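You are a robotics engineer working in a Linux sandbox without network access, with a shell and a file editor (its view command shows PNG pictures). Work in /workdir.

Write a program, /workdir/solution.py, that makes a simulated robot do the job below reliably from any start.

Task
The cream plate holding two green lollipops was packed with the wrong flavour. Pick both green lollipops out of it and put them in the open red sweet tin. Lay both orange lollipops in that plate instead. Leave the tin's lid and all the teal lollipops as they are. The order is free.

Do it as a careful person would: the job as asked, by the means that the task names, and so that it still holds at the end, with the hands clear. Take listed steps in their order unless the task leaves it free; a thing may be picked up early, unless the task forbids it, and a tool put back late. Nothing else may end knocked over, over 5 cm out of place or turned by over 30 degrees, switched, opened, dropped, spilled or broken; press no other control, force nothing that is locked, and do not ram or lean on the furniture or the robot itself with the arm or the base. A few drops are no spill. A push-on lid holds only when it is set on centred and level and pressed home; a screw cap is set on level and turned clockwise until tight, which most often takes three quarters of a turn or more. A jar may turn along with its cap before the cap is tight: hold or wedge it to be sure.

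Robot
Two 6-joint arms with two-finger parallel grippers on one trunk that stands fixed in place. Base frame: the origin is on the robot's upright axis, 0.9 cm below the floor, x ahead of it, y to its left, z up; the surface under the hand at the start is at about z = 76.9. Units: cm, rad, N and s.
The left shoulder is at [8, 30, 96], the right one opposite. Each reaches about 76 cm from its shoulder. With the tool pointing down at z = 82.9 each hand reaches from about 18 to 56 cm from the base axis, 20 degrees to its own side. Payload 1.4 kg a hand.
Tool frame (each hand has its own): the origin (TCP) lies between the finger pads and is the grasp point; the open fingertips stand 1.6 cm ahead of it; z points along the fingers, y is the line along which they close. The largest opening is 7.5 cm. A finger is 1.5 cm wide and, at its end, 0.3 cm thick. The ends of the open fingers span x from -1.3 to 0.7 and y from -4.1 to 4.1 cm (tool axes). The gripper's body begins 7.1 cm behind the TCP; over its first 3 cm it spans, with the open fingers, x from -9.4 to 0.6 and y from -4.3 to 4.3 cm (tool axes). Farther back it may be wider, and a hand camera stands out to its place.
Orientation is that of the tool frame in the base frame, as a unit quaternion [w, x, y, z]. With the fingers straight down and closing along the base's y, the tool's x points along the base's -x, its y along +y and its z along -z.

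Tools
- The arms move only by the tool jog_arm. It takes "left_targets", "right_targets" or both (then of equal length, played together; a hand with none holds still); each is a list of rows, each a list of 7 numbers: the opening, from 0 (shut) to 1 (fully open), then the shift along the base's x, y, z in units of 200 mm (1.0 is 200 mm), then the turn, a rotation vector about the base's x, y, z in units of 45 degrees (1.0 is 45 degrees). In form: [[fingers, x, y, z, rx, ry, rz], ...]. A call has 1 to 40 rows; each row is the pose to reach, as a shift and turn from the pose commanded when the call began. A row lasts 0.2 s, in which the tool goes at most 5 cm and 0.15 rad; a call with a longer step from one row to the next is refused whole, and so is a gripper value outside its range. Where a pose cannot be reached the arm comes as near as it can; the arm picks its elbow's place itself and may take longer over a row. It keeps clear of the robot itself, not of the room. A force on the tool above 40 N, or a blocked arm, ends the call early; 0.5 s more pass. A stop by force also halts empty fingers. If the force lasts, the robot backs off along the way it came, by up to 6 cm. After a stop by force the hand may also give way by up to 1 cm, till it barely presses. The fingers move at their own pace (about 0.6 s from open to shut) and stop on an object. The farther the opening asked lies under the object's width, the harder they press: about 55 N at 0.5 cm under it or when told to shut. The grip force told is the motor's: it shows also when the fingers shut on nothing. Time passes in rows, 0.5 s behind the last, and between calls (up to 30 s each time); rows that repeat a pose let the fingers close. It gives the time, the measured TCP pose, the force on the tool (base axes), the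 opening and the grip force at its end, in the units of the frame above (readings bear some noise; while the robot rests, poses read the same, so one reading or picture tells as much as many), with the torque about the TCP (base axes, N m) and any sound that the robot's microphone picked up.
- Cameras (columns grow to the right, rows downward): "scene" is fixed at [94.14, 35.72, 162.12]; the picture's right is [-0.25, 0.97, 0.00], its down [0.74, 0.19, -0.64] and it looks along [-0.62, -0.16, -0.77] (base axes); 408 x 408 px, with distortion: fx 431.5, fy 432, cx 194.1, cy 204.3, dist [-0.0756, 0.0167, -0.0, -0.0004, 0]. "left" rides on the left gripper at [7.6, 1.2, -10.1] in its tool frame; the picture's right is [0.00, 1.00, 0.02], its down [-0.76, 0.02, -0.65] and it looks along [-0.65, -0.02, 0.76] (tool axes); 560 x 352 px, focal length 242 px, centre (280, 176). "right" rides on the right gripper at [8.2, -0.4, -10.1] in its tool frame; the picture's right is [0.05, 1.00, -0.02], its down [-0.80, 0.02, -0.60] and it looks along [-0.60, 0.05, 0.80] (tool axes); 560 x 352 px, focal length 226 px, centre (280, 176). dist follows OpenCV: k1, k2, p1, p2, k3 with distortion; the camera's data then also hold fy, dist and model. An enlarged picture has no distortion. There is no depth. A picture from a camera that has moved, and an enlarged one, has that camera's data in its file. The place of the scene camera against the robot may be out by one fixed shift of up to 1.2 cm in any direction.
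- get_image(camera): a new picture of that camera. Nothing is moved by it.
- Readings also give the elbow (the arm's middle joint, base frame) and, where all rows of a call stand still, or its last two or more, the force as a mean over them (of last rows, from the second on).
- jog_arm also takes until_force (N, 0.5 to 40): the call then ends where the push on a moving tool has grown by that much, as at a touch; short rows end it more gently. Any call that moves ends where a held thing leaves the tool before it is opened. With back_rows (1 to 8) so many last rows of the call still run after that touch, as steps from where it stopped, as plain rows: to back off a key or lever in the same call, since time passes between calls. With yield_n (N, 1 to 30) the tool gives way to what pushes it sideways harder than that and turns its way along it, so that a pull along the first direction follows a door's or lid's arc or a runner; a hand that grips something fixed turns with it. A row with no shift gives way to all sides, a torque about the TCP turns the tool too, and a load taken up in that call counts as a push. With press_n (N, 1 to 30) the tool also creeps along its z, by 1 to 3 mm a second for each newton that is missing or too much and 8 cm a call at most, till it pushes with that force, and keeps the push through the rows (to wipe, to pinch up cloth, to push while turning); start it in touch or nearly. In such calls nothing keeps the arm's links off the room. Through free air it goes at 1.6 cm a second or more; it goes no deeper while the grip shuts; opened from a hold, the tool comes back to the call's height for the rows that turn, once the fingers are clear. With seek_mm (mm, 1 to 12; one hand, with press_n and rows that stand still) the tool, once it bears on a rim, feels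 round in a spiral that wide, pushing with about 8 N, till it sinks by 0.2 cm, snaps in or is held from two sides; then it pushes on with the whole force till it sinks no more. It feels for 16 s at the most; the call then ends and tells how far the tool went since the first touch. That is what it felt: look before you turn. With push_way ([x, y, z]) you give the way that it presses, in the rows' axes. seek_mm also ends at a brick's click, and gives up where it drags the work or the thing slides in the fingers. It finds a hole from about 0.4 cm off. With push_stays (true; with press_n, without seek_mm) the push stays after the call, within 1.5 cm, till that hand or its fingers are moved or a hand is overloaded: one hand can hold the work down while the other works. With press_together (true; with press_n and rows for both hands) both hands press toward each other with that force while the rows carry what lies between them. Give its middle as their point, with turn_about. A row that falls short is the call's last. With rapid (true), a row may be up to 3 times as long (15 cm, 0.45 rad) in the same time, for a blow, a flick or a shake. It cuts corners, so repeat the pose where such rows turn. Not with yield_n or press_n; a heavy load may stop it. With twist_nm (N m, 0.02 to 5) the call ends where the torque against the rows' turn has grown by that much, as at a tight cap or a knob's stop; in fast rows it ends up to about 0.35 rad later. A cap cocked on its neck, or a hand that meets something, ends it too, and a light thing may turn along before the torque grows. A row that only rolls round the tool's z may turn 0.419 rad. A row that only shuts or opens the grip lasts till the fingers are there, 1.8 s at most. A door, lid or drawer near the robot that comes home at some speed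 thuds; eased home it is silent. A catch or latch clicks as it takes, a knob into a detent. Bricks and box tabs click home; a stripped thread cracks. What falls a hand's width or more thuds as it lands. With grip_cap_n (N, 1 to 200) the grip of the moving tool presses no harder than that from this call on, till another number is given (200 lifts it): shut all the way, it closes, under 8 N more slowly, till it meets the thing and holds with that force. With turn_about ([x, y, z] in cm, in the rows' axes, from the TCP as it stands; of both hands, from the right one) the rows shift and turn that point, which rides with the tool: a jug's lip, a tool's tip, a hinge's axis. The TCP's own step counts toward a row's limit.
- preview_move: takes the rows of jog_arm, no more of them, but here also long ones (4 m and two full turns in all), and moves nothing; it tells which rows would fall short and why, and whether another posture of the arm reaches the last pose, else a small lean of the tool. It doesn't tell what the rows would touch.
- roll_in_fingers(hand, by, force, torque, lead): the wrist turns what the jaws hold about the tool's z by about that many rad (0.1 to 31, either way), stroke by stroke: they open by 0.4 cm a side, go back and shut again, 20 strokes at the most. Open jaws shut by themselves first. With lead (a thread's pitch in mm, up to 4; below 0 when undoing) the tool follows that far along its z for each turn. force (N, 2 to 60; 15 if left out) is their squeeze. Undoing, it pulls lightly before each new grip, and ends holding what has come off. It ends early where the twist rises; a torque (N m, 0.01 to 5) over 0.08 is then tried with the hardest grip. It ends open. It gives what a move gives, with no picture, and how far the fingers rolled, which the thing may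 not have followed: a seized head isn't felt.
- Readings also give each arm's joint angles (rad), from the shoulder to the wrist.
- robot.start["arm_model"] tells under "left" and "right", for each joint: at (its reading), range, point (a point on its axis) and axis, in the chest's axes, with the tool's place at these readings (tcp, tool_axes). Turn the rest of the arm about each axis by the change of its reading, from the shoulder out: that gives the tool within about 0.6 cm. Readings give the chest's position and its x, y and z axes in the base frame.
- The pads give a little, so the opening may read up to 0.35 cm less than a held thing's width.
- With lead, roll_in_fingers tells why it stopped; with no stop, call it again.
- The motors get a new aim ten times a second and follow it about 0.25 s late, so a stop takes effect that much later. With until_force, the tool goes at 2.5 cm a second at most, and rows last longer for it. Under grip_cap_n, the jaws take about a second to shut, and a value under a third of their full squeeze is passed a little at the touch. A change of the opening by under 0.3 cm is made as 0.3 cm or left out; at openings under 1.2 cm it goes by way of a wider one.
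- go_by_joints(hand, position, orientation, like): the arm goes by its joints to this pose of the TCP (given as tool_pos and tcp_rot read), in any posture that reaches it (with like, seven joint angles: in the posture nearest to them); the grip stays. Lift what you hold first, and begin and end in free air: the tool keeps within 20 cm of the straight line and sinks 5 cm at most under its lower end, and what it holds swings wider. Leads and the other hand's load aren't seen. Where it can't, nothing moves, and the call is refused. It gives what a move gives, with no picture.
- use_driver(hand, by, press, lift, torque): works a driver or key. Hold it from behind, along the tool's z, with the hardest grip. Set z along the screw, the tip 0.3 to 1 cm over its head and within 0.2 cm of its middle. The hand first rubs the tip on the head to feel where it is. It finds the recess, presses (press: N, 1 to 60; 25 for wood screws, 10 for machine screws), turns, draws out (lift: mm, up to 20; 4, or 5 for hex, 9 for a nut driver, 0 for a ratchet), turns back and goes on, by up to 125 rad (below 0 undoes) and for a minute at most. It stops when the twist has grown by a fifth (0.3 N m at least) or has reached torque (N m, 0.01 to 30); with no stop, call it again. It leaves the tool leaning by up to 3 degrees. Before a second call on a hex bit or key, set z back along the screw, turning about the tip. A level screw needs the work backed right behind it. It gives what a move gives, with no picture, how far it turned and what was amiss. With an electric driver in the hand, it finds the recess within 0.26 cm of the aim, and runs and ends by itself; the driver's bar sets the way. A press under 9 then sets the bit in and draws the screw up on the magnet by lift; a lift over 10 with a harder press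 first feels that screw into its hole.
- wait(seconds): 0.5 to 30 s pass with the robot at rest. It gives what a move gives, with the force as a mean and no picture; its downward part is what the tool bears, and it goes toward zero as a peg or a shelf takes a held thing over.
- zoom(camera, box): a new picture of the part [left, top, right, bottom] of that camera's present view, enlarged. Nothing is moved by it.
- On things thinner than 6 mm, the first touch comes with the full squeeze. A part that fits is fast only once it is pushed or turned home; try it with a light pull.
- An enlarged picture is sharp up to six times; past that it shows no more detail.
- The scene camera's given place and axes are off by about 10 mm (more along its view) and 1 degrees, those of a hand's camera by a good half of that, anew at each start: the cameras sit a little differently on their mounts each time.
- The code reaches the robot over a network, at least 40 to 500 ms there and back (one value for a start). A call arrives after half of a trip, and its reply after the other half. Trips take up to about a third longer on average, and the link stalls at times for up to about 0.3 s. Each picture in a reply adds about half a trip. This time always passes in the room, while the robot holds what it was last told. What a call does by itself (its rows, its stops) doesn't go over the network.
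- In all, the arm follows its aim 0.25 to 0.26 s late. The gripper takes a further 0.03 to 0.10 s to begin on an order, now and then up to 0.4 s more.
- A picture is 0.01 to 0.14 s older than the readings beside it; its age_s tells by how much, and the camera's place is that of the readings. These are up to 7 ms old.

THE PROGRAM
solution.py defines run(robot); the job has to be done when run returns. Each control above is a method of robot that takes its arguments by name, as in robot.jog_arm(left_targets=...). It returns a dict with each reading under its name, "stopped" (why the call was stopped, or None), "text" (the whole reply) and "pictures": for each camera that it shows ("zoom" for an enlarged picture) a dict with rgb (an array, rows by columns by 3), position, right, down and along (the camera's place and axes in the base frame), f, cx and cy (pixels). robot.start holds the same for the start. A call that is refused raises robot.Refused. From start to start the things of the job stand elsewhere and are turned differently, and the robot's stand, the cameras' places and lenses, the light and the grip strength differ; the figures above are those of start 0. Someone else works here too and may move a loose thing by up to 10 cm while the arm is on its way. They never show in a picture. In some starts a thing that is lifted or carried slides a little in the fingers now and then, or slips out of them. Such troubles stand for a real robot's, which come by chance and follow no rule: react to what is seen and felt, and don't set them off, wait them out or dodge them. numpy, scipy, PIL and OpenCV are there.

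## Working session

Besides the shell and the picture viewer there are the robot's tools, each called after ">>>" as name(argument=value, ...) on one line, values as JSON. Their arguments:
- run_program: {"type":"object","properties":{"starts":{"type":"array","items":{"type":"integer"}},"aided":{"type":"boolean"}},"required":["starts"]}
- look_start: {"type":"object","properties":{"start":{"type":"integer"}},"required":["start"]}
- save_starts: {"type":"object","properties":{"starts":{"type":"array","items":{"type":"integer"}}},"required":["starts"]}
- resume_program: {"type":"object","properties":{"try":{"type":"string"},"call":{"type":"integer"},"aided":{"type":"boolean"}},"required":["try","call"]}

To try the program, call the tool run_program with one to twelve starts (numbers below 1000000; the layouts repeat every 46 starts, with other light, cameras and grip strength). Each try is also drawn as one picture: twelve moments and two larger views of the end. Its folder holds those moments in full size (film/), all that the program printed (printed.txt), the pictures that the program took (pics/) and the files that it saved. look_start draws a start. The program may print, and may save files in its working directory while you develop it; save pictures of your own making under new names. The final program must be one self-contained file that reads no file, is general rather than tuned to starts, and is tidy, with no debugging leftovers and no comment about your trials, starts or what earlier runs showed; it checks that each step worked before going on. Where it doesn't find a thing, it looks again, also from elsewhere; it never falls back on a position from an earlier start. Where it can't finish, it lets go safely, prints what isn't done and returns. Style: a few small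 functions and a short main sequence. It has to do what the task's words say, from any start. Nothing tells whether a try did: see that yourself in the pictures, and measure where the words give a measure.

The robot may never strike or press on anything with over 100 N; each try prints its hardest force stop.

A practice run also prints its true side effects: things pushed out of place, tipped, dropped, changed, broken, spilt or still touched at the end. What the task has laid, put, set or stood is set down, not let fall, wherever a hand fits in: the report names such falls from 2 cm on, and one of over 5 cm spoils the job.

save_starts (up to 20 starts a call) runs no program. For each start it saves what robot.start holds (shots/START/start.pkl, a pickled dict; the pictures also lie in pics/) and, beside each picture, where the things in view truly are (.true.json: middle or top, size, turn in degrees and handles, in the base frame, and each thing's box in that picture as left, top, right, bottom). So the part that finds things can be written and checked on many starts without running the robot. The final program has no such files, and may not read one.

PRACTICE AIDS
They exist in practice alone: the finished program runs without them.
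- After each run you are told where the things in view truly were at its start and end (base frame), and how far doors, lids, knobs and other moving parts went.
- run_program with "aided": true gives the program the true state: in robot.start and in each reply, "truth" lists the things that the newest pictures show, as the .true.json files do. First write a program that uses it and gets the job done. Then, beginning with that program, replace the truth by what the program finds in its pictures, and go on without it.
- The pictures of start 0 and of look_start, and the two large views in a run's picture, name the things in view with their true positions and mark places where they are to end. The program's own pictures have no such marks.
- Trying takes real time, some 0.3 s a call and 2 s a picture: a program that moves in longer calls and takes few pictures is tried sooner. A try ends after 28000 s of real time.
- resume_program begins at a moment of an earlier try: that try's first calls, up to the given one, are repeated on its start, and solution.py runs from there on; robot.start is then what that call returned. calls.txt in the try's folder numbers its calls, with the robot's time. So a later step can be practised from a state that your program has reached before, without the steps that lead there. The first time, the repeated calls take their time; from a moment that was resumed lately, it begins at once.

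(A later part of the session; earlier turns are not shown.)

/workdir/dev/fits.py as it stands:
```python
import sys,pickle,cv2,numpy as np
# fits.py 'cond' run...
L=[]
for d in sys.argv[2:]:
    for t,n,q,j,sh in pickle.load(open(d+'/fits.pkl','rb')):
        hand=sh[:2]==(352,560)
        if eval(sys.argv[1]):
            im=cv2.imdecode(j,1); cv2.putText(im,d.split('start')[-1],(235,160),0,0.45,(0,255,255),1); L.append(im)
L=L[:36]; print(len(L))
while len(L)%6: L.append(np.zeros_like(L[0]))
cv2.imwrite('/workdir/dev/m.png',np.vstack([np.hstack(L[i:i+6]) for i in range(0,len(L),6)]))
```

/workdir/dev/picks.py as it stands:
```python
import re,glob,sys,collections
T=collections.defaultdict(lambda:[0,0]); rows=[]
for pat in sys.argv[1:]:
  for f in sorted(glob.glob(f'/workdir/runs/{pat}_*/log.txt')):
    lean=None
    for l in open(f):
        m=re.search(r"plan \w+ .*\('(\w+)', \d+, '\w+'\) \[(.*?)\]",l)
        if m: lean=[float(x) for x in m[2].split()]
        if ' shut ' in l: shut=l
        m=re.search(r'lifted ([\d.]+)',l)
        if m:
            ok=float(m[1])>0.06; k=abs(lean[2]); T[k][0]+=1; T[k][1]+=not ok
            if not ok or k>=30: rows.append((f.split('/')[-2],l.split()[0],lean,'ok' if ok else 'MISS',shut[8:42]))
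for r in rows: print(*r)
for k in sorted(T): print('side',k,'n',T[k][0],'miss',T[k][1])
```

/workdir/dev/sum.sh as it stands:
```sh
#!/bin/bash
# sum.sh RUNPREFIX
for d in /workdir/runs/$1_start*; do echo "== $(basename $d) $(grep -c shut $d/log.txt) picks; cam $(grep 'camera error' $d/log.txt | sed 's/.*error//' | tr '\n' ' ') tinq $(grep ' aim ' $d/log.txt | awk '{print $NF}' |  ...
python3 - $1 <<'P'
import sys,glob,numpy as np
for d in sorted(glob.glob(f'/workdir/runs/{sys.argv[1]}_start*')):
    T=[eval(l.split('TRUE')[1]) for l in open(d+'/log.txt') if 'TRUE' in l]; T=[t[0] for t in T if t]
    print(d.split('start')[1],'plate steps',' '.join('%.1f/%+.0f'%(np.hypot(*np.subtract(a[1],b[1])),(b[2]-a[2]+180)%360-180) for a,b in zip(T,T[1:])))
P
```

>>> run_program(starts=[102,124,164,168,170,166,139,152,158,160,171,172], aided=true)

```text
start 102: the program ran to its end; ended at 403 s after 386 calls; force stops 0; side effects: none; picture: runs/028_start102/film.png
truly, at the start (base frame, cm): lollipop middle [49.0, -10.1, 78.0], turned 2.0 degrees; lollipop middle [49.2, -15.3, 78.0], turned 8.0 degrees; lollipop middle [44.7, -40.8, 77.3], turned -40.0 degrees; plate middle [47.6, -12.8, 78.6], turned -88.0 degrees; lollipop middle [62.3, -28.8, 77.3], turned -165.0 degrees; lollipop middle [46.1, 10.5, 80.9], turned 145.0 degrees; sweet tin middle [46.1, 9.2, 80.9], turned -85.0 degrees; lollipop middle [46.4, 7.8, 80.1], turned -130.0 degrees; lollipop middle [45.8, 9.9, 79.3], turned 165.0 degrees; lid middle [65.8, 15.8, 79.1], turned -102.0 degrees; lollipop gift pack middle [43.2, -66.5, 82.9], turned 42.0 degrees; lollipop gift pack middle [43.8, -67.0, 90.9], turned 47.0 degrees; lollipop gift pack middle [43.5, -66.8, 86.9], turned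 -128.0 degrees; lollipop gift pack middle [43.2, -66.5, 78.9], turned -128.0 degrees
truly, at the end (base frame, cm): lollipop middle [43.9, 7.4, 80.7], turned 151.0 degrees; lollipop middle [46.3, 9.5, 81.7], turned 161.0 degrees; lollipop middle [50.7, -12.9, 78.0], turned 41.0 degrees; plate middle [47.9, -10.8, 78.6], turned -83.0 degrees; lollipop middle [45.7, -9.8, 77.8], turned -132.0 degrees; lollipop gift pack middle [43.8, -67.0, 90.9], turned 47.0 degrees; lollipop gift pack middle [43.5, -66.8, 86.9], turned -128.0 degrees; lollipop gift pack middle [43.2, -66.5, 82.9], turned 42.0 degrees; lollipop middle [46.6, 11.6, 81.0], turned 143.0 degrees; sweet tin middle [46.1, 9.2, 80.9], turned -85.0 degrees; lollipop middle [45.9, 10.3, 79.3], turned 166.0 degrees; lollipop gift pack middle [43.2, -66.5, 78.9], turned -128.0 degrees
Done.
t 399.9

start 124: the program ran to its end; ended at 447 s after 342 calls; force stops 0; side effects: none; picture: runs/028_start124/film.png
truly, at the start (base frame, cm): lollipop middle [55.9, -2.7, 77.5], turned 98.0 degrees; tin top [50.1, 17.6, 76.8], turned -86.0 degrees; lollipop middle [61.2, -2.9, 77.3], turned 94.0 degrees; lollipop middle [52.5, -32.3, 76.8], turned 23.0 degrees; plate middle [58.7, -3.7, 78.1], turned 9.0 degrees; lollipop middle [64.9, -27.4, 76.8], turned -105.0 degrees; lollipop middle [50.2, 18.9, 80.4], turned 144.0 degrees; sweet tin middle [50.1, 17.6, 80.4], turned -86.0 degrees; lollipop middle [50.5, 16.1, 79.6], turned -131.0 degrees; lollipop middle [49.8, 18.3, 78.8], turned 164.0 degrees; lollipop middle [50.0, 16.7, 78.0], turned -151.0 degrees; lollipop middle [49.8, 17.6, 77.2], turned -176.0 degrees
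truly, at the end (base frame, cm): lollipop middle [50.6, 17.3, 81.2], turned -179.0 degrees; lollipop middle [49.7, 17.5, 82.0], turned -178.0 degrees; lollipop middle [56.9, -6.1, 77.5], turned 146.0 degrees; plate middle [59.5, -3.7, 78.1], turned 9.0 degrees; lollipop middle [61.7, -5.2, 77.5], turned -86.0 degrees; lollipop gift pack middle [45.8, -63.1, 90.4], turned 8.0 degrees; lollipop gift pack middle [45.7, -62.8, 86.4], turned -167.0 degrees; sweet tin middle [50.1, 17.6, 80.4], turned -86.0 degrees; lollipop gift pack middle [45.6, -62.4, 82.4], turned 3.0 degrees; lollipop middle [50.4, 18.9, 80.4], turned 143.0 degrees; lollipop middle [50.6, 16.2, 79.6], turned -132.0 degrees; lollipop gift pack middle [45.6, -62.3, 78.4], turned -167.0 degrees
Done.
t 443.6

start 164: the program ran to its end; ended at 321 s after 280 calls; force stops 0; side effects: none; picture: runs/028_start164/film.png
truly, at the start (base frame, cm): lollipop middle [55.3, -3.4, 77.1], turned -108.0 degrees; lollipop middle [50.4, -1.8, 77.1], turned -107.0 degrees; lollipop middle [46.1, -27.2, 76.4], turned 119.0 degrees; plate middle [53.3, -1.1, 77.7], turned 162.0 degrees; lollipop middle [71.9, -24.0, 76.4], turned -88.0 degrees; sweet tin middle [56.5, 21.3, 80.0], turned -93.0 degrees; lollipop middle [56.7, 22.6, 80.0], turned 137.0 degrees; lollipop middle [56.7, 19.8, 79.2], turned -138.0 degrees; lollipop middle [56.4, 22.0, 78.4], turned 157.0 degrees; lollipop middle [56.3, 20.4, 77.6], turned -158.0 degrees
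truly, at the end (base frame, cm): lollipop middle [55.9, 20.0, 80.8], turned -174.0 degrees; tin top [56.5, 21.3, 76.4], turned -93.0 degrees; lollipop middle [56.6, 22.9, 81.3], turned 165.0 degrees; lollipop middle [51.2, -4.0, 77.1], turned -72.0 degrees; plate middle [53.5, -2.0, 77.7], turned 167.0 degrees; lollipop middle [56.4, -2.1, 77.0], turned -72.0 degrees; lollipop gift pack middle [39.2, -68.0, 90.0], turned 16.0 degrees; lollipop gift pack middle [39.0, -67.8, 86.0], turned -159.0 degrees; lollipop gift pack middle [38.9, -67.4, 82.0], turned 11.0 degrees; lollipop gift pack middle [38.9, -67.3, 78.0], turned -159.0 degrees; sweet tin middle [56.5, 21.3, 80.0], turned -93.0 degrees; lollipop middle [56.8, 22.6, 80.0], turned 136.0 degrees; lollipop middle [56.7, 19.8, 79.2], turned -139.0 degrees; lollipop middle [56.4, 22.0, 78.4], turned 156.0 degrees; lollipop middle [56.3, 20.4, 77.6], turned -158.0 degrees; lollipop middle [56.2, 21.3, 76.8], turned 177.0 degrees
Done.
t 317.9

start 168: the program ran to its end; ended at 390 s after 369 calls; force stops 0; side effects: none; picture: runs/028_start168/film.png
truly, at the start (base frame, cm): lollipop middle [63.1, 1.4, 76.9], turned -27.0 degrees; tin top [60.3, 23.9, 76.2], turned -93.0 degrees; lollipop middle [61.1, -3.4, 76.9], turned -22.0 degrees; lollipop middle [51.9, -19.8, 76.2], turned 59.0 degrees; plate middle [60.7, -0.4, 77.5], turned -112.0 degrees; lollipop middle [69.1, -23.6, 76.2], turned -16.0 degrees; sweet tin middle [60.3, 23.9, 79.8], turned -93.0 degrees; lollipop middle [60.5, 25.2, 79.8], turned 137.0 degrees; lollipop middle [60.5, 22.5, 79.0], turned -138.0 degrees; lollipop middle [60.1, 24.6, 78.2], turned 157.0 degrees; lollipop middle [60.1, 23.1, 77.4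], turned -158.0 degrees
truly, at the end (base frame, cm): lollipop middle [60.0, 23.9, 81.4], turned -176.0 degrees; lollipop middle [60.8, 23.8, 80.6], turned -167.0 degrees; lollipop middle [60.2, -3.1, 77.0], turned 142.0 degrees; plate middle [63.0, -0.5, 77.5], turned -115.0 degrees; lollipop middle [78.5, -21.5, 76.2], turned -19.0 degrees; lollipop gift pack middle [36.4, -69.4, 89.8], turned -50.0 degrees; lollipop gift pack middle [37.0, -69.2, 85.8], turned 135.0 degrees; lollipop gift pack middle [37.6, -68.9, 81.8], turned -55.0 degrees; lollipop gift pack middle [37.8, -68.9, 77.8], turned 135.0 degrees; sweet tin middle [60.3, 23.9, 79.8], turned -93.0 degrees
Not done: not both orange lollipops are in the plate.
t 357.0

start 170: the program ran to its end; ended at 405 s after 334 calls; force stops 0; side effects: none; picture: runs/028_start170/film.png
truly, at the start (base frame, cm): lollipop middle [55.9, -2.7, 77.5], turned 98.0 degrees; tin top [50.1, 17.6, 76.8], turned -86.0 degrees; lollipop middle [61.2, -2.9, 77.3], turned 94.0 degrees; lollipop middle [52.5, -32.3, 76.8], turned 23.0 degrees; plate middle [58.7, -3.7, 78.1], turned 9.0 degrees; lollipop middle [64.9, -27.4, 76.8], turned -105.0 degrees; lollipop middle [50.2, 18.9, 80.4], turned 144.0 degrees; sweet tin middle [50.1, 17.6, 80.4], turned -86.0 degrees; lollipop middle [50.5, 16.1, 79.6], turned -131.0 degrees; lollipop middle [49.8, 18.3, 78.8], turned 164.0 degrees; lollipop middle [50.0, 16.7, 78.0], turned -151.0 degrees
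truly, at the end (base frame, cm): lollipop middle [51.0, 18.2, 82.0], turned -178.0 degrees; lollipop middle [50.9, 20.5, 80.5], turned 145.0 degrees; lollipop middle [56.6, -5.3, 77.4], turned 146.0 degrees; plate middle [59.3, -3.9, 78.1], turned 12.0 degrees; lollipop middle [61.6, -4.2, 77.5], turned -59.0 degrees; lollipop gift pack middle [45.8, -63.1, 90.4], turned 8.0 degrees; lollipop gift pack middle [45.7, -62.8, 86.4], turned -167.0 degrees; sweet tin middle [50.1, 17.6, 80.4], turned -86.0 degrees; lollipop gift pack middle [45.6, -62.4, 82.4], turned 3.0 degrees; lollipop middle [49.6, 17.6, 80.5], turned 141.0 degrees; lollipop middle [50.4, 15.9, 79.6], turned -132.0 degrees; lollipop middle [49.8, 18.1, 78.8], turned 164.0 degrees; lollipop middle [50.0, 16.6, 78.0], turned -151.0 degrees; lollipop gift pack middle [45.6, -62.3, 78.4], turned -167.0 degrees
Done.
t 402.2

start 166: the program ran to its end; ended at 242 s after 235 calls; force stops 0; side effects: none; picture: runs/028_start166/film.png
truly, at the start (base frame, cm): lollipop middle [56.2, 6.9, 77.1], turned 86.0 degrees; tin top [49.3, 24.6, 76.4], turned -84.0 degrees; lollipop middle [62.0, 7.1, 77.1], turned 97.0 degrees; lollipop middle [47.5, -19.1, 76.4], turned -100.0 degrees; plate middle [59.1, 5.7, 77.7], turned 5.0 degrees; lollipop middle [59.8, -20.7, 76.4], turned -91.0 degrees; lollipop middle [49.3, 25.9, 80.0], turned 146.0 degrees; sweet tin middle [49.3, 24.6, 80.0], turned -84.0 degrees; lollipop middle [49.7, 23.2, 79.2], turned -129.0 degrees; lollipop middle [49.0, 25.3, 78.4], turned 166.0 degrees; lollipop middle [49.2, 23.7, 77.6], turned -149.0 degrees; lollipop middle [49.0, 24.6, 76.8], turned -174.0 degrees
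truly, at the end (base frame, cm): lollipop middle [48.8, 24.4, 81.6], turned -174.0 degrees; lollipop middle [49.2, 24.3, 80.8], turned -172.0 degrees; lollipop middle [56.3, 6.9, 76.9], turned -135.0 degrees; plate middle [58.7, 5.9, 77.7], turned 5.0 degrees; lollipop middle [60.2, 2.7, 77.1], turned -147.0 degrees; sweet tin middle [49.3, 24.6, 80.0], turned -84.0 degrees; lollipop middle [49.2, 25.9, 80.0], turned 148.0 degrees; lollipop middle [49.8, 23.1, 79.2], turned -129.0 degrees; lollipop middle [49.1, 25.2, 78.4], turned 166.0 degrees; lollipop middle [49.3, 23.7, 77.6], turned -149.0 degrees; lollipop middle [49.0, 24.6, 76.8], turned -174.0 degrees
Done.
t 238.8

start 139: the program ran to its end; ended at 345 s after 319 calls; force stops 0; side effects: none; picture: runs/028_start139/film.png
truly, at the start (base frame, cm): lollipop middle [54.7, 9.9, 76.4], turned 82.0 degrees; tin top [53.3, 30.3, 75.8], turned -88.0 degrees; lollipop middle [59.8, 10.0, 76.4], turned 81.0 degrees; lollipop middle [46.1, -16.8, 75.8], turned -26.0 degrees; plate middle [57.0, 9.0, 77.1], turned -9.0 degrees; lollipop middle [66.5, -27.6, 75.8], turned -109.0 degrees; sweet tin middle [53.3, 30.3, 79.4], turned -88.0 degrees; lollipop middle [53.4, 31.7, 79.4], turned 142.0 degrees; lollipop middle [53.6, 28.9, 78.6], turned -133.0 degrees; lollipop middle [53.1, 31.0, 77.8], turned 162.0 degrees; lollipop middle [53.2, 29.5, 77.0], turned -153.0 degrees
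truly, at the end (base frame, cm): lollipop middle [53.0, 30.8, 80.1], turned 171.0 degrees; tin top [53.3, 30.3, 75.8], turned -88.0 degrees; lollipop middle [53.7, 30.3, 80.9], turned 171.0 degrees; lollipop middle [55.7, 5.7, 76.5], turned 155.0 degrees; plate middle [58.0, 8.1, 77.1], turned -4.0 degrees; lollipop middle [61.3, 9.1, 76.4], turned -59.0 degrees; lollipop gift pack middle [40.3, -62.1, 89.4], turned -19.0 degrees; lollipop gift pack middle [40.3, -61.9, 85.4], turned 166.0 degrees; lollipop gift pack middle [40.5, -61.4, 81.4], turned -24.0 degrees; sweet tin middle [53.3, 30.3, 79.4], turned -88.0 degrees; lollipop middle [53.4, 31.7, 79.3], turned 142.0 degrees; lollipop gift pack middle [40.5, -61.4, 77.4], turned 166.0 degrees; lollipop middle [53.6, 28.9, 78.5], turned -133.0 degrees; lollipop middle [53.1, 31.0, 77.7], turned 162.0 degrees; lollipop middle [53.2, 29.5, 77.0], turned -153.0 degrees; lollipop middle [53.0, 30.3, 76.2], turned -178.0 degrees
Done.
t 341.9

start 152: the program ran to its end; ended at 305 s after 255 calls; force stops 0; side effects: none; picture: runs/028_start152/film.png
truly, at the start (base frame, cm): lollipop middle [50.2, -13.1, 77.5], turned -173.0 degrees; tin top [50.9, 11.3, 76.9], turned -93.0 degrees; lollipop middle [49.5, -7.9, 77.5], turned -172.0 degrees; lollipop middle [42.9, -27.8, 76.9], turned 74.0 degrees; plate middle [51.4, -10.3, 78.2], turned 98.0 degrees; lollipop middle [56.9, -30.8, 76.9], turned -147.0 degrees; sweet tin middle [50.9, 11.3, 80.5], turned -93.0 degrees; lollipop middle [51.1, 12.6, 80.5], turned 137.0 degrees; lollipop middle [51.1, 9.8, 79.7], turned -138.0 degrees; lollipop middle [50.7, 12.0, 78.9], turned 157.0 degrees; lollipop middle [50.7, 10.4, 78.1],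 turned -158.0 degrees; lollipop middle [50.6, 11.3, 77.3], turned 177.0 degrees; lid middle [74.3, 24.2, 78.7], turned -150.0 degrees; lollipop gift pack middle [38.8, -71.0, 82.5], turned -22.0 degrees; lollipop gift pack middle [38.6, -71.8, 90.5], turned -17.0 degrees; lollipop gift pack middle [38.7, -71.5, 86.5], turned 168.0 degrees
truly, at the end (base frame, cm): lollipop middle [50.4, 11.3, 81.3], turned 178.0 degrees; tin top [50.9, 11.3, 76.9], turned -93.0 degrees; lollipop middle [50.9, 11.7, 82.1], turned -176.0 degrees; lollipop middle [48.8, -11.1, 77.4], turned 97.0 degrees; plate middle [51.4, -11.5, 78.2], turned 103.0 degrees; lollipop middle [54.5, -12.3, 77.5], turned -88.0 degrees; lollipop gift pack middle [38.6, -71.8, 90.5], turned -17.0 degrees; lollipop gift pack middle [38.7, -71.5, 86.5], turned 168.0 degrees; lollipop middle [50.3, 12.7, 80.5], turned 141.0 degrees; lollipop gift pack middle [38.8, -71.0, 82.5], turned -22.0 degrees; sweet tin middle [50.9, 11.3, 80.5], turned -93.0 degrees; lollipop middle [50.4, 10.0, 79.7], turned -133.0 degrees; lollipop middle [50.6, 12.0, 78.9], turned 157.0 degrees; lollipop middle [50.6, 10.4, 78.1], turned -158.0 degrees; lollipop gift pack middle [38.8, -71.0, 78.5], turned 168.0 degrees; lollipop middle [50.5, 11.3, 77.3], turned 177.0 degrees
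Done.
t 301.8

start 158: the program ran to its end; ended at 254 s after 246 calls; force stops 0; side effects: none; picture: runs/028_start158/film.png
truly, at the start (base frame, cm): lollipop middle [58.4, -4.2, 77.1], turned 169.0 degrees; tin top [49.8, 23.2, 76.4], turned -89.0 degrees; lollipop middle [59.4, 0.9, 77.1], turned 170.0 degrees; lollipop middle [43.9, -24.1, 76.4], turned -123.0 degrees; plate middle [60.4, -1.9, 77.7], turned 80.0 degrees; lollipop middle [60.5, -19.4, 76.4], turned -3.0 degrees; sweet tin middle [49.8, 23.2, 80.0], turned -89.0 degrees; lollipop middle [50.0, 24.5, 80.0], turned 141.0 degrees; lollipop middle [50.1, 21.8, 79.2], turned -134.0 degrees; lollipop middle [49.6, 23.9, 78.4], turned 161.0 degrees; lollipop middle [49.7, 22.4, 77.6], turned -154.0 degrees; lollipop middle [49.5, 23.2, 76.8], turned -179.0 degrees
truly, at the end (base frame, cm): lollipop middle [49.8, 23.0, 81.6], turned 179.0 degrees; lollipop middle [49.4, 22.9, 80.8], turned 179.0 degrees; lollipop middle [58.4, -3.6, 77.0], turned -58.0 degrees; plate middle [60.3, -1.3, 77.7], turned 77.0 degrees; lollipop middle [63.0, -0.7, 76.9], turned -56.0 degrees; lollipop gift pack middle [44.8, -59.6, 90.0], turned -1.0 degrees; lollipop gift pack middle [44.8, -59.3, 86.0], turned -176.0 degrees; lollipop gift pack middle [44.8, -58.8, 82.0], turned -6.0 degrees; sweet tin middle [49.8, 23.2, 80.0], turned -89.0 degrees; lollipop middle [49.7, 24.5, 80.0], turned 143.0 degrees; lollipop middle [50.1, 21.7, 79.2], turned -133.0 degrees; lollipop gift pack middle [44.8, -58.8, 78.0], turned -176.0 degrees
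Done.
t 251.4

start 160: the program ran to its end; ended at 479 s after 352 calls; force stops 0; side effects: none; picture: runs/028_start160/film.png
truly, at the start (base frame, cm): lollipop middle [50.3, 22.5, 76.8], turned 22.0 degrees; tin top [49.2, 42.4, 76.1], turned -88.0 degrees; lollipop middle [52.7, 17.3, 76.8], turned 16.0 degrees; lollipop middle [44.4, -1.7, 76.1], turned -6.0 degrees; plate middle [50.5, 19.5, 77.4], turned -75.0 degrees; lollipop middle [63.9, -3.1, 76.1], turned -147.0 degrees; sweet tin middle [49.2, 42.4, 79.7], turned -88.0 degrees; lollipop middle [49.3, 43.7, 79.7], turned 142.0 degrees; lollipop gift pack middle [48.6, -64.0, 81.7], turned -8.0 degrees; lollipop gift pack middle [48.6, -64.7, 89.7], turned -3.0 degrees; lollipop gift pack middle [48.6, -64.4, 85.7], turned -178.0 degrees; lollipop middle [49.5, 40.9, 78.9], turned -133.0 degrees; lollipop middle [48.9, 43.1, 78.1], turned 162.0 degrees; lollipop gift pack middle [48.6, -64.0, 77.7], turned -178.0 degrees; lollipop middle [49.1, 41.5, 77.3], turned -153.0 degrees; lollipop middle [48.8, 42.4, 76.5], turned -178.0 degrees
truly, at the end (base frame, cm): lollipop middle [49.3, 42.6, 80.5], turned 150.0 degrees; lollipop middle [48.7, 42.8, 81.3], turned 151.0 degrees; lollipop middle [50.1, 16.8, 76.6], turned -2.0 degrees; plate middle [50.5, 18.3, 77.4], turned -81.0 degrees; lollipop middle [53.0, 17.5, 76.8], turned -87.0 degrees; sweet tin middle [49.2, 42.4, 79.7], turned -88.0 degrees; lollipop gift pack middle [48.6, -64.7, 89.7], turned -3.0 degrees; lollipop gift pack middle [48.6, -64.4, 85.7], turned -178.0 degrees; lollipop gift pack middle [48.6, -64.0, 81.7], turned -8.0 degrees; lollipop gift pack middle [48.6, -64.0, 77.7], turned -178.0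 degrees
Done.
t 474.9

start 171: the program ran to its end; ended at 351 s after 290 calls; force stops 0; side effects: none; picture: runs/028_start171/film.png
truly, at the start (base frame, cm): lollipop middle [58.8, -15.6, 76.7], turned 86.0 degrees; tin top [49.4, 7.0, 76.1], turned -94.0 degrees; lollipop middle [64.0, -15.9, 76.7], turned 87.0 degrees; lollipop middle [43.7, -41.7, 76.1], turned -176.0 degrees; plate middle [61.3, -17.3, 77.4], turned -3.0 degrees; lollipop middle [56.2, -41.1, 76.1], turned -105.0 degrees; sweet tin middle [49.4, 7.0, 79.7], turned -94.0 degrees; lollipop middle [49.6, 8.3, 79.7], turned 136.0 degrees; lollipop middle [49.5, 5.5, 78.9], turned -139.0 degrees; lollipop middle [49.2, 7.7, 78.1], turned 156.0 degrees; lollipop middle [49.2, 6.1, 77.3], turned -159.0 degrees
truly, at the end (base frame, cm): lollipop middle [49.9, 7.6, 80.5], turned 160.0 degrees; tin top [49.4, 7.0, 76.1], turned -94.0 degrees; lollipop middle [49.4, 6.8, 81.3], turned 172.0 degrees; lollipop middle [59.8, -19.7, 76.9], turned -78.0 degrees; plate middle [62.7, -17.4, 77.4], turned -5.0 degrees; lollipop middle [65.0, -18.8, 76.7], turned -92.0 degrees; lollipop gift pack middle [34.5, -76.6, 89.7], turned 4.0 degrees; sweet tin middle [49.4, 7.0, 79.7], turned -94.0 degrees; lollipop middle [49.7, 8.4, 79.7], turned 139.0 degrees; lollipop gift pack middle [34.5, -76.3, 85.7], turned -171.0 degrees
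Done.
t 347.8

start 172: the program ran to its end; ended at 345 s after 336 calls; force stops 0; side effects: none; picture: runs/028_start172/film.png
truly, at the start (base frame, cm): lollipop middle [54.0, 23.6, 77.5], turned 11.0 degrees; tin top [40.2, 38.6, 76.9], turned -85.0 degrees; lollipop middle [55.1, 18.5, 77.5], turned 12.0 degrees; lollipop middle [37.1, -11.2, 76.9], turned 99.0 degrees; plate middle [53.1, 20.8, 78.2], turned -79.0 degrees; lollipop middle [49.7, -16.6, 76.9], turned 94.0 degrees; lollipop gift pack middle [41.4, -51.3, 82.5], turned -3.0 degrees; lollipop gift pack middle [41.5, -52.0, 90.5], turned 2.0 degrees; lollipop gift pack middle [41.5, -51.7, 86.5], turned -173.0 degrees; lollipop gift pack middle [41.4, -51.2, 78.5], turned -173.0 degrees; lollipop middle [40.2, 39.9, 80.5], turned 145.0 degrees; sweet tin middle [40.2, 38.6, 80.5], turned -85.0 degrees; lollipop middle [40.6, 37.2, 79.7], turned -130.0 degrees; lollipop middle [39.9, 39.3, 78.9], turned 165.0 degrees; lollipop middle [40.1, 37.7, 78.1], turned -150.0 degrees; lollipop middle [39.9, 38.6, 77.3], turned -175.0 degrees
truly, at the end (base frame, cm): lollipop middle [40.5, 38.9, 82.0], turned -160.0 degrees; lollipop middle [39.8, 38.4, 81.2], turned -160.0 degrees; lollipop middle [49.8, 21.5, 77.7], turned 78.0 degrees; plate middle [53.1, 19.5, 78.2], turned -84.0 degrees; lollipop middle [55.1, 19.9, 77.3], turned 75.0 degrees; lollipop gift pack middle [41.5, -52.0, 90.5], turned 2.0 degrees; lollipop middle [40.3, 39.9, 80.4], turned 145.0 degrees; sweet tin middle [40.2, 38.6, 80.5], turned -85.0 degrees; lollipop gift pack middle [41.5, -51.7, 86.5], turned -173.0 degrees; lollipop middle [40.6, 37.2, 79.6], turned -130.0 degrees; lollipop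 middle [39.9, 39.3, 78.8], turned 165.0 degrees; lollipop middle [40.1, 37.7, 78.0], turned -150.0 degrees; lollipop gift pack middle [41.4, -51.3, 82.5], turned -3.0 degrees; lollipop middle [39.9, 38.6, 77.2], turned -175.0 degrees; lollipop gift pack middle [41.4, -51.2, 78.5], turned -173.0 degrees
Done.
t 342.7
```

```bash
cd /workdir && dev/sum.sh 028 | cut -c1-190; python3 dev/picks.py 028; grep -h "press\|slid" runs/028_*/log.txt | cut -c1-150; grep -h touch runs/028_*/log.txt | cut -c1-45 | sort -k4 | head -5;  grep -h touch runs/028_*/log.txt | wc -l
```

```text
== 028_start102 7 picks; cam  [ 0.57 -0.04 -0.05]  [ 0.05 -0.25  0.68]  tinq 1.16 pale 0.93  [ 2.14 -0.36  5.8 ]  [ 2.33 -0.1   7.8 ] 
   75 STOPPED ['stopped in row 3 (right hand): the held thing left the tool; the commanded pose is now the measured one']
   75   lifted 0.0 | true-head [-0.49  0.28 -2.86] yaw -1.0 tilt 0 on plate [-1.85  1.24  0.9 ]
   75 MISS 1
== 028_start124 6 picks; cam  [ 0.07 -0.24  0.41]  [-0.81 -0.65  0.71]  tinq 1.10 pale 1.00  [ 2.75 -0.16  4.8 ]  [ 1.85 -0.02  6.  ] 
  162   lifted 0.0 | true-head [ 0.78 -0.96 -3.93] yaw 99.0 tilt 5 on plate [ 3.24 -1.32  0.9 ]
  162 MISS 1
== 028_start139 6 picks; cam  [ 0.51 -0.36  0.  ]  [ 0.18 -0.08  0.93]  tinq 1.05 pale 0.85  [1.92 0.06 5.3 ]  [ 2.53 -0.4   5.8 ] 
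  161   lifted 0.0 | true-head [ 0.67  0.9  -2.82] yaw -99.0 tilt 0
  161 MISS 1
  190 STOPPED ['stopped in row 3 (right hand): the held thing left the tool; the commanded pose is now the measured one']
  190   lifted 0.0 | true-head [ 0.09 -0.22 -2.97] yaw -28.0 tilt 0
  190 MISS 2
  222 MISS 3
== 028_start152 4 picks; cam  [ 0.01  0.22 -0.13]  [-0.46 -0.36  0.94]  tinq 1.01 pale 0.84  [ 1.85 -0.14  6.2 ]  [2.15 0.14 6.7 ] 
== 028_start158 4 picks; cam  [ 0.46 -0.04 -0.17]  [ 0.2   0.66 -0.06]  tinq 1.38 pale 0.99  [ 1.85 -0.24  5.5 ]  [ 2.25 -0.24  5.9 ] 
== 028_start160 6 picks; cam  [ 0.74  0.03 -1.06]  [-0.6  -0.68 -0.24]  tinq 1.06 pale 0.91  [ 1.88 -0.84  5.4 ]  [ 1.38 -0.74  5.9 ] 
== 028_start164 4 picks; cam  [-0.24 -0.2   0.25]  [ 0.79 -0.02 -0.53]  tinq 1.07 pale 0.95  [ 1.72 -0.06  6.3 ]  [ 2.32 -0.47  7.3 ] 
  224 MISS 1
  258 MISS 2
== 028_start166 4 picks; cam  [-1.12 -0.36  0.71]  [-0.36 -0.32  0.82]  tinq 1.12 pale 0.88  [1.62 0.16 4.  ]  [1.72 0.24 6.6 ] 
== 028_start168 5 picks; cam  [-0.15  0.73  0.81]  [ 0.65 -0.13 -0.75]  tinq 1.25 pale 0.86  [2.49 0.38 4.8 ]  [2.15 0.31 6.5 ] 
  301 MISS 1
  357 MISS 1
  357 MISS 2
  357 MISS 3
  357 MISS 4
  357 MISS 5
  357 MISS 6
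  357 MISS 7
  357 MISS 8
== 028_start170 5 picks; cam  [-0.5  -0.15  0.42]  [ 0.1  -0.37  0.53]  tinq 1.12 pale 0.98  [2.32 0.32 7.7 ]  [2.95 0.28 5.8 ] 
== 028_start171 5 picks; cam  [0.08 0.11 0.55]  [-0.16  0.34  0.99]  tinq 1.10 pale 0.88  [ 2.19 -0.11  5.7 ]  [ 2.13 -0.5   5.7 ] 
== 028_start172 6 picks; cam  [0.27 0.44 0.53]  [ 0.4  -0.09  0.5 ]  tinq 1.04 pale 0.94  [1.72 0.54 4.7 ]  [2.42 0.84 6.7 ] 
102 plate steps 0.7/+2 0.5/+2 0.8/+2 0.0/+0 0.0/+0 0.1/+0 0.0/-1
124 plate steps 0.5/-2 0.2/+0 0.0/+0 0.2/+0 0.1/+0 0.1/+2
139 plate steps 0.7/-2 0.3/-1 0.0/+0 0.0/+0 0.0/+0 0.1/+0 0.6/+8
152 plate steps 0.5/+2 0.5/+2 0.3/+0 0.1/+1
158 plate steps 0.5/-4 0.4/-2 0.7/+2 0.2/+1
160 plate steps 0.4/-2 0.0/+0 0.9/-2 0.0/+0 0.1/+0 0.3/-2
164 plate steps 0.2/+1 0.2/+1 0.3/-1 0.0/+0 0.0/+0 0.4/+4
166 plate steps 0.3/-1 0.8/+2 0.0/+0 0.2/-1
168 plate steps 1.1/+1 0.8/-2 0.7/-2 0.0/+0 0.0/+0 0.0/+0 0.0/+0 0.0/+0 0.0/+0 0.0/+0 0.0/+0 0.0/+0 0.0/+0 0.0/+0
170 plate steps 0.4/-1 0.3/-1 0.0/+0 0.0/+0 0.5/+5
171 plate steps 0.7/-2 1.0/-3 0.0/+0 0.2/+1 0.1/+2
172 plate steps 0.7/-2 0.0/+0 0.7/-3 0.0/+0 0.3/+0 0.0/+0
028_start102 75 [0.0, 10.0, 0.0] MISS shut [-0.03 -0.78  0.11] F 7.1 2.2
028_start124 162 [180.0, 0.0, 30.0] MISS shut [ 0.15 -0.69  0.65] F 3.8 0.8
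028_start139 161 [180.0, 18.0, -20.0] MISS shut [-0.48  1.47  0.47] F 3.6 2.8
028_start139 190 [0.0, 0.0, 10.0] MISS shut [-0.01 -0.75  0.19] F 7.5 2.2
028_start168 83 [0.0, 30.0, 30.0] ok shut [-0.39  0.22  0.41] F 4.5 1.3
028_start170 165 [180.0, 0.0, 30.0] ok shut [ 0.41 -1.27  0.42] F 5.9 1.7
side 0.0 n 13 miss 1
side 10.0 n 29 miss 1
side 20.0 n 17 miss 1
side 30.0 n 3 miss 1
  219   press [-6.58  2.39  0.  ] 0.9/0.1/1.7 0.4/0.1/2.0 0.1/0.1/2.3 0.0/0.3/2.5 -0.0/0.5/3.4 -0.0/0.7/4.6 -0.1/0.9/5.5
  222   slid [-3.39  1.92  0.04] 1.7
  221   press [-7.  0.  0.] 0.9/0.1/1.6 1.0/0.3/2.3 0.4/0.2/1.4 0.2/0.2/0.5 0.2/0.4/0.2 0.1/0.5/3.1 0.1/0.7/5.7
  224   slid [-4.48  0.17  0.05] 0.6
  255   press [-7.  0.  0.] 1.5/0.0/2.0 1.0/0.1/2.7 0.5/0.0/2.6 0.5/0.1/4.3 0.5/0.4/3.9 0.4/0.6/4.6 0.4/0.8/6.0
  258   slid [-3.66  0.31  0.37] 2.0
  298   press [-7.  0.  0.] 1.3/0.0/1.0 0.7/0.2/1.1 0.1/0.2/1.1 -0.4/0.1/1.2 -0.4/0.3/1.9 -0.5/0.3/3.6 -0.5/0.3/5.3
  301   slid [-4.1   0.13 -0.63] 1.1
  288   touch q 0.39 [3.27 0.39 0.06] 2.6/0.2
  102   touch q 0.42 [ 0.47 -0.29 -0.38] 2.5/
   54   touch q 0.45 [ 1.05 -0.31 -0.08] 2.3/
  160   touch q 0.46 [ 0.82  1.25 -0.07] 1.7/
  429   touch q 0.55 [ 0.39 -0.09 -0.1 ] 1.5/
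75
```

```bash
cd /workdir && awk '$1>272' runs/028_start168/log.txt | grep -v TRUE | head -24 | cut -c1-200; for s in 102 164 170 152 166; do echo == $s; grep "in tin" runs/028_start$s/log.txt | cut -c1-230; done; grep -H "touch q 0.[34]" runs/028_*/log.txt | cut -c1-80; python3 dev/fits.py "n=='touch' and q<0.62" runs/028_*
```

```text
  278 WORLD scene plate [64.31 -1.85 75.61] tin [60.56 24.   75.67] 185 g [] o [(70.5, -25.4, 76.4, 343), (52.5, -21.5, 76.5, 61)] free 30
  278 plan orange [ 70.48 -25.37  76.45  -0.29] ('right', 61, 'nearer') [ 0. 35. 10.] cost 7.4
  286   seen far [0.48 1.88 1.28] [-4. -6.  1.]
  288   seen close [0.69 0.2  0.18] [-0. -6.  2.]
  298   press [-7.  0.  0.] 1.3/0.0/1.0 0.7/0.2/1.1 0.1/0.2/1.1 -0.4/0.1/1.2 -0.4/0.3/1.9 -0.5/0.3/3.6 -0.5/0.3/5.3
  301   slid [-4.1   0.13 -0.63] 1.1
  301 MISS 1
  308 WORLD scene plate [64.31 -1.85 75.6 ] tin [60.56 23.99 75.68] 185 g [] o [(80.2, -23.2, 76.5, 341), (52.5, -21.5, 76.5, 61)] free 30
  308 plan orange [ 52.46 -21.47  76.46   1.06] ('right', 15, 'plate') [  0.  10. -10.] cost 2.4
  315   seen far [0.53 2.08 0.51] [-6. -3. -3.]
  316   seen close [-0.84  0.44 -0.2 ] [-0. -2. -2.]
  324   touch q 1.57 [-0.19  0.5  -0.27] 2.2/0.2/1.6 1.2/0.2/1.6 0.7/0.1/1.5 0.2/0.1/1.6 -0.0/0.1/4.3 -0.0/0.1/4.6 -0.1/0.1/5.9
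  328   shut [-0.12  0.09  0.26] F 7.8 2.2/0.2/1.6 1.2/0.2/1.6 0.7/0.1/1.5 0.2/0.1/1.6 -0.0/0.1/4.3 -0.0/0.1/4.6 -0.1/0.1/5.9
  329   lifted 0.16 | true-head [ 0.06 -1.04 -0.76] yaw 59.0 tilt 1
  334   scene plate [ 0.01 -0.02  0.07] q 1.24
  336   over yaw 135 lean [  0.  10. -20.] cost 2.1 | true-head [-0.78 -0.8  -1.68] yaw 139.0 tilt 11 on plate [-1.08 -5.61  4.8 ]
  346   down [-0.46 -0.23  2.04] 0.16 4.1/0.3/0.1 2.7/0.2/0.5 2.0/0.2/1.7 1.9/0.1/2.8 1.9/0.1/3.0 1.8/0.2/3.2 1.7/0.2/4.0 | true-head [-0.64 -0.64 -1.19] yaw 138.0 tilt 18 on plate [-1.1  -5.14  1.7 ]
  357 WORLD scene plate [64.25 -1.89 75.59] tin [60.55 24.   75.67] 185 g [] o [(80.2, -23.2, 76.5, 340), (60.3, -4.0, 76.5, 140)] free 31
  357 plan orange [ 80.21 -23.17  76.51  -0.34] ('right', 126, 'plate') [180.  25.   0.] cost 102.0
  357 MISS 1
  357 WORLD scene plate [64.25 -1.89 75.59] tin [60.55 24.   75.69] 185 g [] o [(80.2, -23.2, 76.5, 340), (60.3, -4.0, 76.5, 140)] free 31
  357 plan orange [ 80.2  -23.17  76.5   -0.34] ('right', 126, 'plate') [180.  25.   0.] cost 102.0
  357 MISS 2
  357 WORLD scene plate [64.25 -1.89 75.59] tin [60.57 23.99 75.67] 185 g [] o [(80.2, -23.2, 76.5, 340), (60.3, -4.0, 76.5, 140)] free 31
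== 102
  218   over yaw 160 lean [180.   0.  20.] cost 1.3 | true-head [ 0.11 -0.15 -0.15] yaw 162.0 tilt 15 in tin [ 2.04 -0.66 12.5 ]
  229   down [0.11 0.08 1.97] 0.17 5.4/0.1/1.3 4.6/0.2/2.1 3.4/0.1/1.3 2.5/0.1/0.7 1.4/0.1/1.7 1.2/0.2/1.4 1.1/0.4/3.8 | true-head [ 0.13 -0.17 -0.18] yaw 162.0 tilt 14 in tin [ 2.14 -0.36  5.8 ]
  273   over yaw 160 lean [180.   0.  20.] cost 0.9 | true-head [ 0.03 -0.09 -0.11] yaw 161.0 tilt 19 in tin [ 1.93 -0.3  12.9 ]
  287   down [0.36 0.34 2.83] 0.17 2.6/0.0/1.5 1.6/0.1/1.2 1.1/0.1/1.6 1.0/0.3/2.6 0.7/0.5/3.1 0.6/0.6/3.0 0.5/0.4/3.9 | true-head [ 0.1  -0.16 -0.06] yaw 161.0 tilt 13 in tin [ 2.33 -0.1   7.8 ]
== 164
   71   over yaw 190 lean [180.   0. -20.] cost 1.5 | true-head [-0.23  0.07 -0.09] yaw -171.0 tilt 3 in tin [ 1.22 -0.16 12.  ]
   81   down [ 0.23 -0.03  1.86] 0.19 5.0/0.1/0.4 4.3/0.1/1.8 3.3/0.1/0.1 2.6/0.2/0.1 1.4/0.1/0.8 1.3/0.1/1.3 1.0/0.3/1.2 | true-head [-0.19  0.25 -0.03] yaw -171.0 tilt 3 in tin [ 1.72 -0.06  6.3 ]
  126   over yaw 170 lean [180.  10. -10.] cost 0.2 | true-head [-0.02  0.02 -0.18] yaw 170.0 tilt 3 in tin [ 1.72 -0.27 11.2 ]
  136   down [ 0.47 -0.06  2.2 ] 0.18 4.3/0.1/0.8 3.8/0.2/-1.1 2.8/0.1/1.6 2.1/0.2/0.8 1.1/0.1/1.6 0.6/0.1/0.8 0.5/0.1/3.2 | true-head [ 0.02  0.03 -0.17] yaw 170.0 tilt 1 in tin [ 2.32 -0.47  7.3 ]
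== 170
  173   over yaw 160 lean [180.  10.  38.] cost 6.6 | true-head [-0.42 -1.47 -2.49] yaw 154.0 tilt 21 in tin [ 1.43 -0.54 13.  ]
  191   down [0.39 0.36 3.89] 0.2 4.3/0.3/0.8 2.1/0.2/0.5 2.2/0.2/2.5 1.0/0.1/2.0 0.7/0.4/2.1 0.6/0.5/1.1 0.6/0.4/2.1 | true-head [-0.17 -1.72 -2.77] yaw 153.0 tilt 13 in tin [2.32 0.32 7.7 ]
  256   over yaw 180 lean [180.  25.   0.] cost 0.6 | true-head [ 0.78  0.93 -0.89] yaw -178.0 tilt 3 in tin [ 3.35  0.18 11.9 ]
  263   down [-0.08  0.08  0.35] 0.17 5.7/0.1/1.0 4.8/0.0/1.4 3.8/0.1/2.2 2.9/0.0/1.6 2.1/0.1/2.2 0.8/0.1/3.0 0.3/0.1/1.3 | true-head [ 0.78  0.91 -0.5 ] yaw -178.0 tilt 19 in tin [2.95 0.28 5.8 ]
== 152
   78   over yaw 180 lean [180.  10. -10.] cost 1.4 | true-head [-0.27  0.71 -0.45] yaw 180.0 tilt 16 in tin [ 1.65 -0.1  10.9 ]
   93   down [-0.06  0.04  1.27] 0.17 3.1/0.1/1.8 2.4/0.1/2.4 1.6/0.0/1.5 1.2/0.1/1.9 0.7/0.1/2.4 0.6/0.2/1.9 0.4/0.5/2.3 | true-head [-0.12  0.69 -0.23] yaw 179.0 tilt 13 in tin [ 1.85 -0.14  6.2 ]
  138   over yaw 180 lean [180.  10. -10.] cost 0.7 | true-head [ 0.01  0.78 -0.7 ] yaw -179.0 tilt 10 in tin [ 2.15 -0.36 11.2 ]
  151   down [ 0.02 -0.04  1.52] 0.17 4.2/0.1/0.1 3.3/0.0/0.5 2.4/0.1/-0.9 2.0/0.3/1.0 1.0/0.1/0.9 0.8/0.1/0.3 0.5/0.1/1.5 | true-head [ 0.09  0.97 -0.64] yaw -179.0 tilt 10 in tin [2.15 0.14 6.7 ]
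== 166
   66   over yaw 190 lean [180.  18.   0.] cost 1.4 | true-head [ 0.56 -0.55  0.82] yaw -171.0 tilt 11 in tin [ 1.82 -0.26 11.5 ]
   76   down [-0.21  0.07  1.17] 0.15 5.1/0.1/1.7 4.1/0.0/1.5 3.0/0.1/1.2 2.1/0.1/1.5 1.0/0.1/0.8 0.8/0.3/3.3 0.6/0.4/4.0 | true-head [ 0.38 -0.56 -0.6 ] yaw 148.0 tilt 0 in tin [1.62 0.16 4.  ]
  114   over yaw 190 lean [180.   0.  10.] cost 0.0 | true-head [ 0.3  -0.31  0.29] yaw -171.0 tilt 25 in tin [ 1.02  0.74 12.3 ]
  124   down [0.1  0.02 1.51] 0.18 5.3/0.1/1.0 4.3/0.1/0.9 3.2/0.1/0.9 2.3/0.0/1.4 1.3/0.1/2.3 0.9/0.0/2.2 0.8/0.0/3.6 | true-head [ 0.39 -0.38  0.31] yaw -171.0 tilt 24 in tin [1.72 0.24 6.6 ]
runs/028_start124/log.txt:  288   touch q 0.39 [3.27 0.39 0.06] 2.6/0.2/2.4 1.1/
runs/028_start158/log.txt:   54   touch q 0.45 [ 1.05 -0.31 -0.08] 2.3/0.3/1.4 0
runs/028_start158/log.txt:  102   touch q 0.42 [ 0.47 -0.29 -0.38] 2.5/0.1/0.0 2
runs/028_start170/log.txt:  160   touch q 0.46 [ 0.82  1.25 -0.07] 1.7/0.1/0.6 1
11
```

View /workdir/dev/m.png

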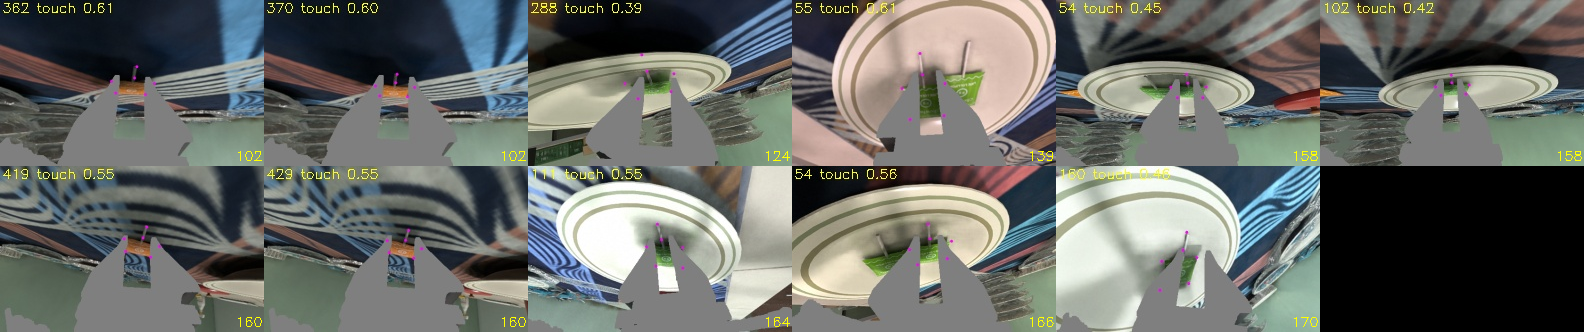

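```bash
cd /workdir && cat > dev/touch.py <<'E'
import re,glob,sys,collections,numpy as np
T=collections.defaultdict(list)
for pat in sys.argv[1:]:
  for f in sorted(glob.glob(f'/workdir/runs/{pat}_*/log.txt')):
    first=True
    for l in open(f):
        m=re.search(r"plan \w+ .*\('(\w+)', \d+, '\w+'\) \[(.*?)\]",l)
        if m: lean=[float(x) for x in m[2].split()]; first=True
        m=re.search(r'touch q ([\d.]+) \[(.*?)\].* ([-\d.]+)/[-\d.]+/[-\d.]+$',l.strip())
        if m and first:
            e=[float(x) for x in m[2].split()]; sg=np.sign(lean[2])*(1 if lean[0]==0 else -1)
            T[(lean[0],0 if lean[1]<5 else 14 if lean[1]<20 else 30)].append([float(m[1]),e[0],e[1]*sg,e[2],float(m[3])]); first=False
np.set_printoptions(precision=2,suppress=True)
for k in sorted(T): a=np.array(T[k]); print(k,len(a),'median q,along,lat,z,h',np.median(a,0),'sd',a.std(0))
E
python3 dev/touch.py 025 028; for t in "139 140 192" "124 140 163" "102 60 76"; do set -- $t; awk -v a=$2 -v b=$3 '$1>a && $1<b' runs/028_start$1/log.txt | grep "touch\|shut\|lifted" | cut -c1-150; done
```

```text
(0.0, 0) 5 median q,along,lat,z,h [ 1.5   0.07 -0.18 -0.21 -0.1 ] sd [0.11 0.07 0.2  0.1  0.19]
(0.0, 14) 19 median q,along,lat,z,h [ 1.36 -0.07 -0.22 -0.24  0.  ] sd [0.18 0.13 0.23 0.13 0.22]
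(0.0, 30) 5 median q,along,lat,z,h [ 1.11 -0.03  0.11 -0.18  0.4 ] sd [0.2  0.77 0.25 0.16 0.48]
(180.0, 0) 25 median q,along,lat,z,h [ 0.83  0.3  -0.12 -0.11  0.1 ] sd [0.13 0.2  0.43 0.1  0.21]
(180.0, 14) 10 median q,along,lat,z,h [ 0.81  0.44 -0.03 -0.15  0.1 ] sd [0.11 0.33 0.15 0.14 0.4 ]
(180.0, 30) 14 median q,along,lat,z,h [ 0.71  1.    0.   -0.17  0.35] sd [0.14 0.74 0.17 0.1  0.36]
  150   touch q 0.75 [ 0.8   0.05 -0.18] 3.5/0.2/2.2 2.4/0.1/2.0 1.6/0.1/1.7 0.9/0.1/1.8 0.7/0.1/3.7 0.6/0.1/4.7 0.6/0.1/7.2
  156   touch q 0.73 [ 0.06 -0.36 -0.21] 2.8/0.8/0.9 0.6/0.2/0.2 0.5/0.2/0.6 0.3/0.1/1.2 0.3/0.3/1.5 0.2/0.3/2.1 0.2/0.3/4.8
  160   shut [-0.48  1.47  0.47] F 3.6 2.8/0.8/0.9 0.6/0.2/0.2 0.5/0.2/0.6 0.3/0.1/1.2 0.3/0.3/1.5 0.2/0.3/2.1 0.2/0.3/4.8
  161   lifted 0.0 | true-head [ 0.67  0.9  -2.82] yaw -99.0 tilt 0
  185   touch q 1.40 [-0.03  0.24 -0.21] 2.2/0.1/1.7 1.0/0.1/2.0 0.6/0.1/3.3 0.1/0.0/1.9 -0.1/0.1/2.7 -0.1/0.0/4.1 -0.1/0.1/5.6
  188   shut [-0.01 -0.75  0.19] F 7.5 2.2/0.1/1.7 1.0/0.1/2.0 0.6/0.1/3.3 0.1/0.0/1.9 -0.1/0.1/2.7 -0.1/0.0/4.1 -0.1/0.1/5.6
  190   lifted 0.0 | true-head [ 0.09 -0.22 -2.97] yaw -28.0 tilt 0
  149   touch q 0.70 [ 0.35  1.24 -0.25] 2.0/0.1/1.2 1.8/0.1/1.1 1.4/0.0/1.8 1.0/0.1/2.4 0.4/0.1/2.1 0.2/0.2/1.7 0.2/0.4/4.7
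  156   touch q 0.92 [-0.17  0.06 -0.15] 0.8/0.7/-2.8 2.6/0.6/0.6 0.9/0.2/1.0 1.0/0.1/0.2 0.6/0.2/0.8 0.3/0.2/2.2 0.2/0.2/5.1
  160   shut [ 0.15 -0.69  0.65] F 3.8 0.8/0.7/-2.8 2.6/0.6/0.6 0.9/0.2/1.0 1.0/0.1/0.2 0.6/0.2/0.8 0.3/0.2/2.2 0.2/0.2/5.1
  162   lifted 0.0 | true-head [ 0.78 -0.96 -3.93] yaw 99.0 tilt 5 on plate [ 3.24 -1.32  0.9 ]
   71   touch q 1.11 [ 0.14  0.51 -0.19] 2.2/0.0/2.1 1.3/0.1/1.7 0.8/0.1/2.0 0.1/0.1/1.3 -0.1/0.0/2.3 -0.1/0.0/3.7 -0.2/0.0/6.0
   74   shut [-0.03 -0.78  0.11] F 7.1 2.2/0.0/2.1 1.3/0.1/1.7 0.8/0.1/2.0 0.1/0.1/1.3 -0.1/0.0/2.3 -0.1/0.0/3.7 -0.2/0.0/6.0
   75   lifted 0.0 | true-head [-0.49  0.28 -2.86] yaw -1.0 tilt 0 on plate [-1.85  1.24  0.9 ]
```

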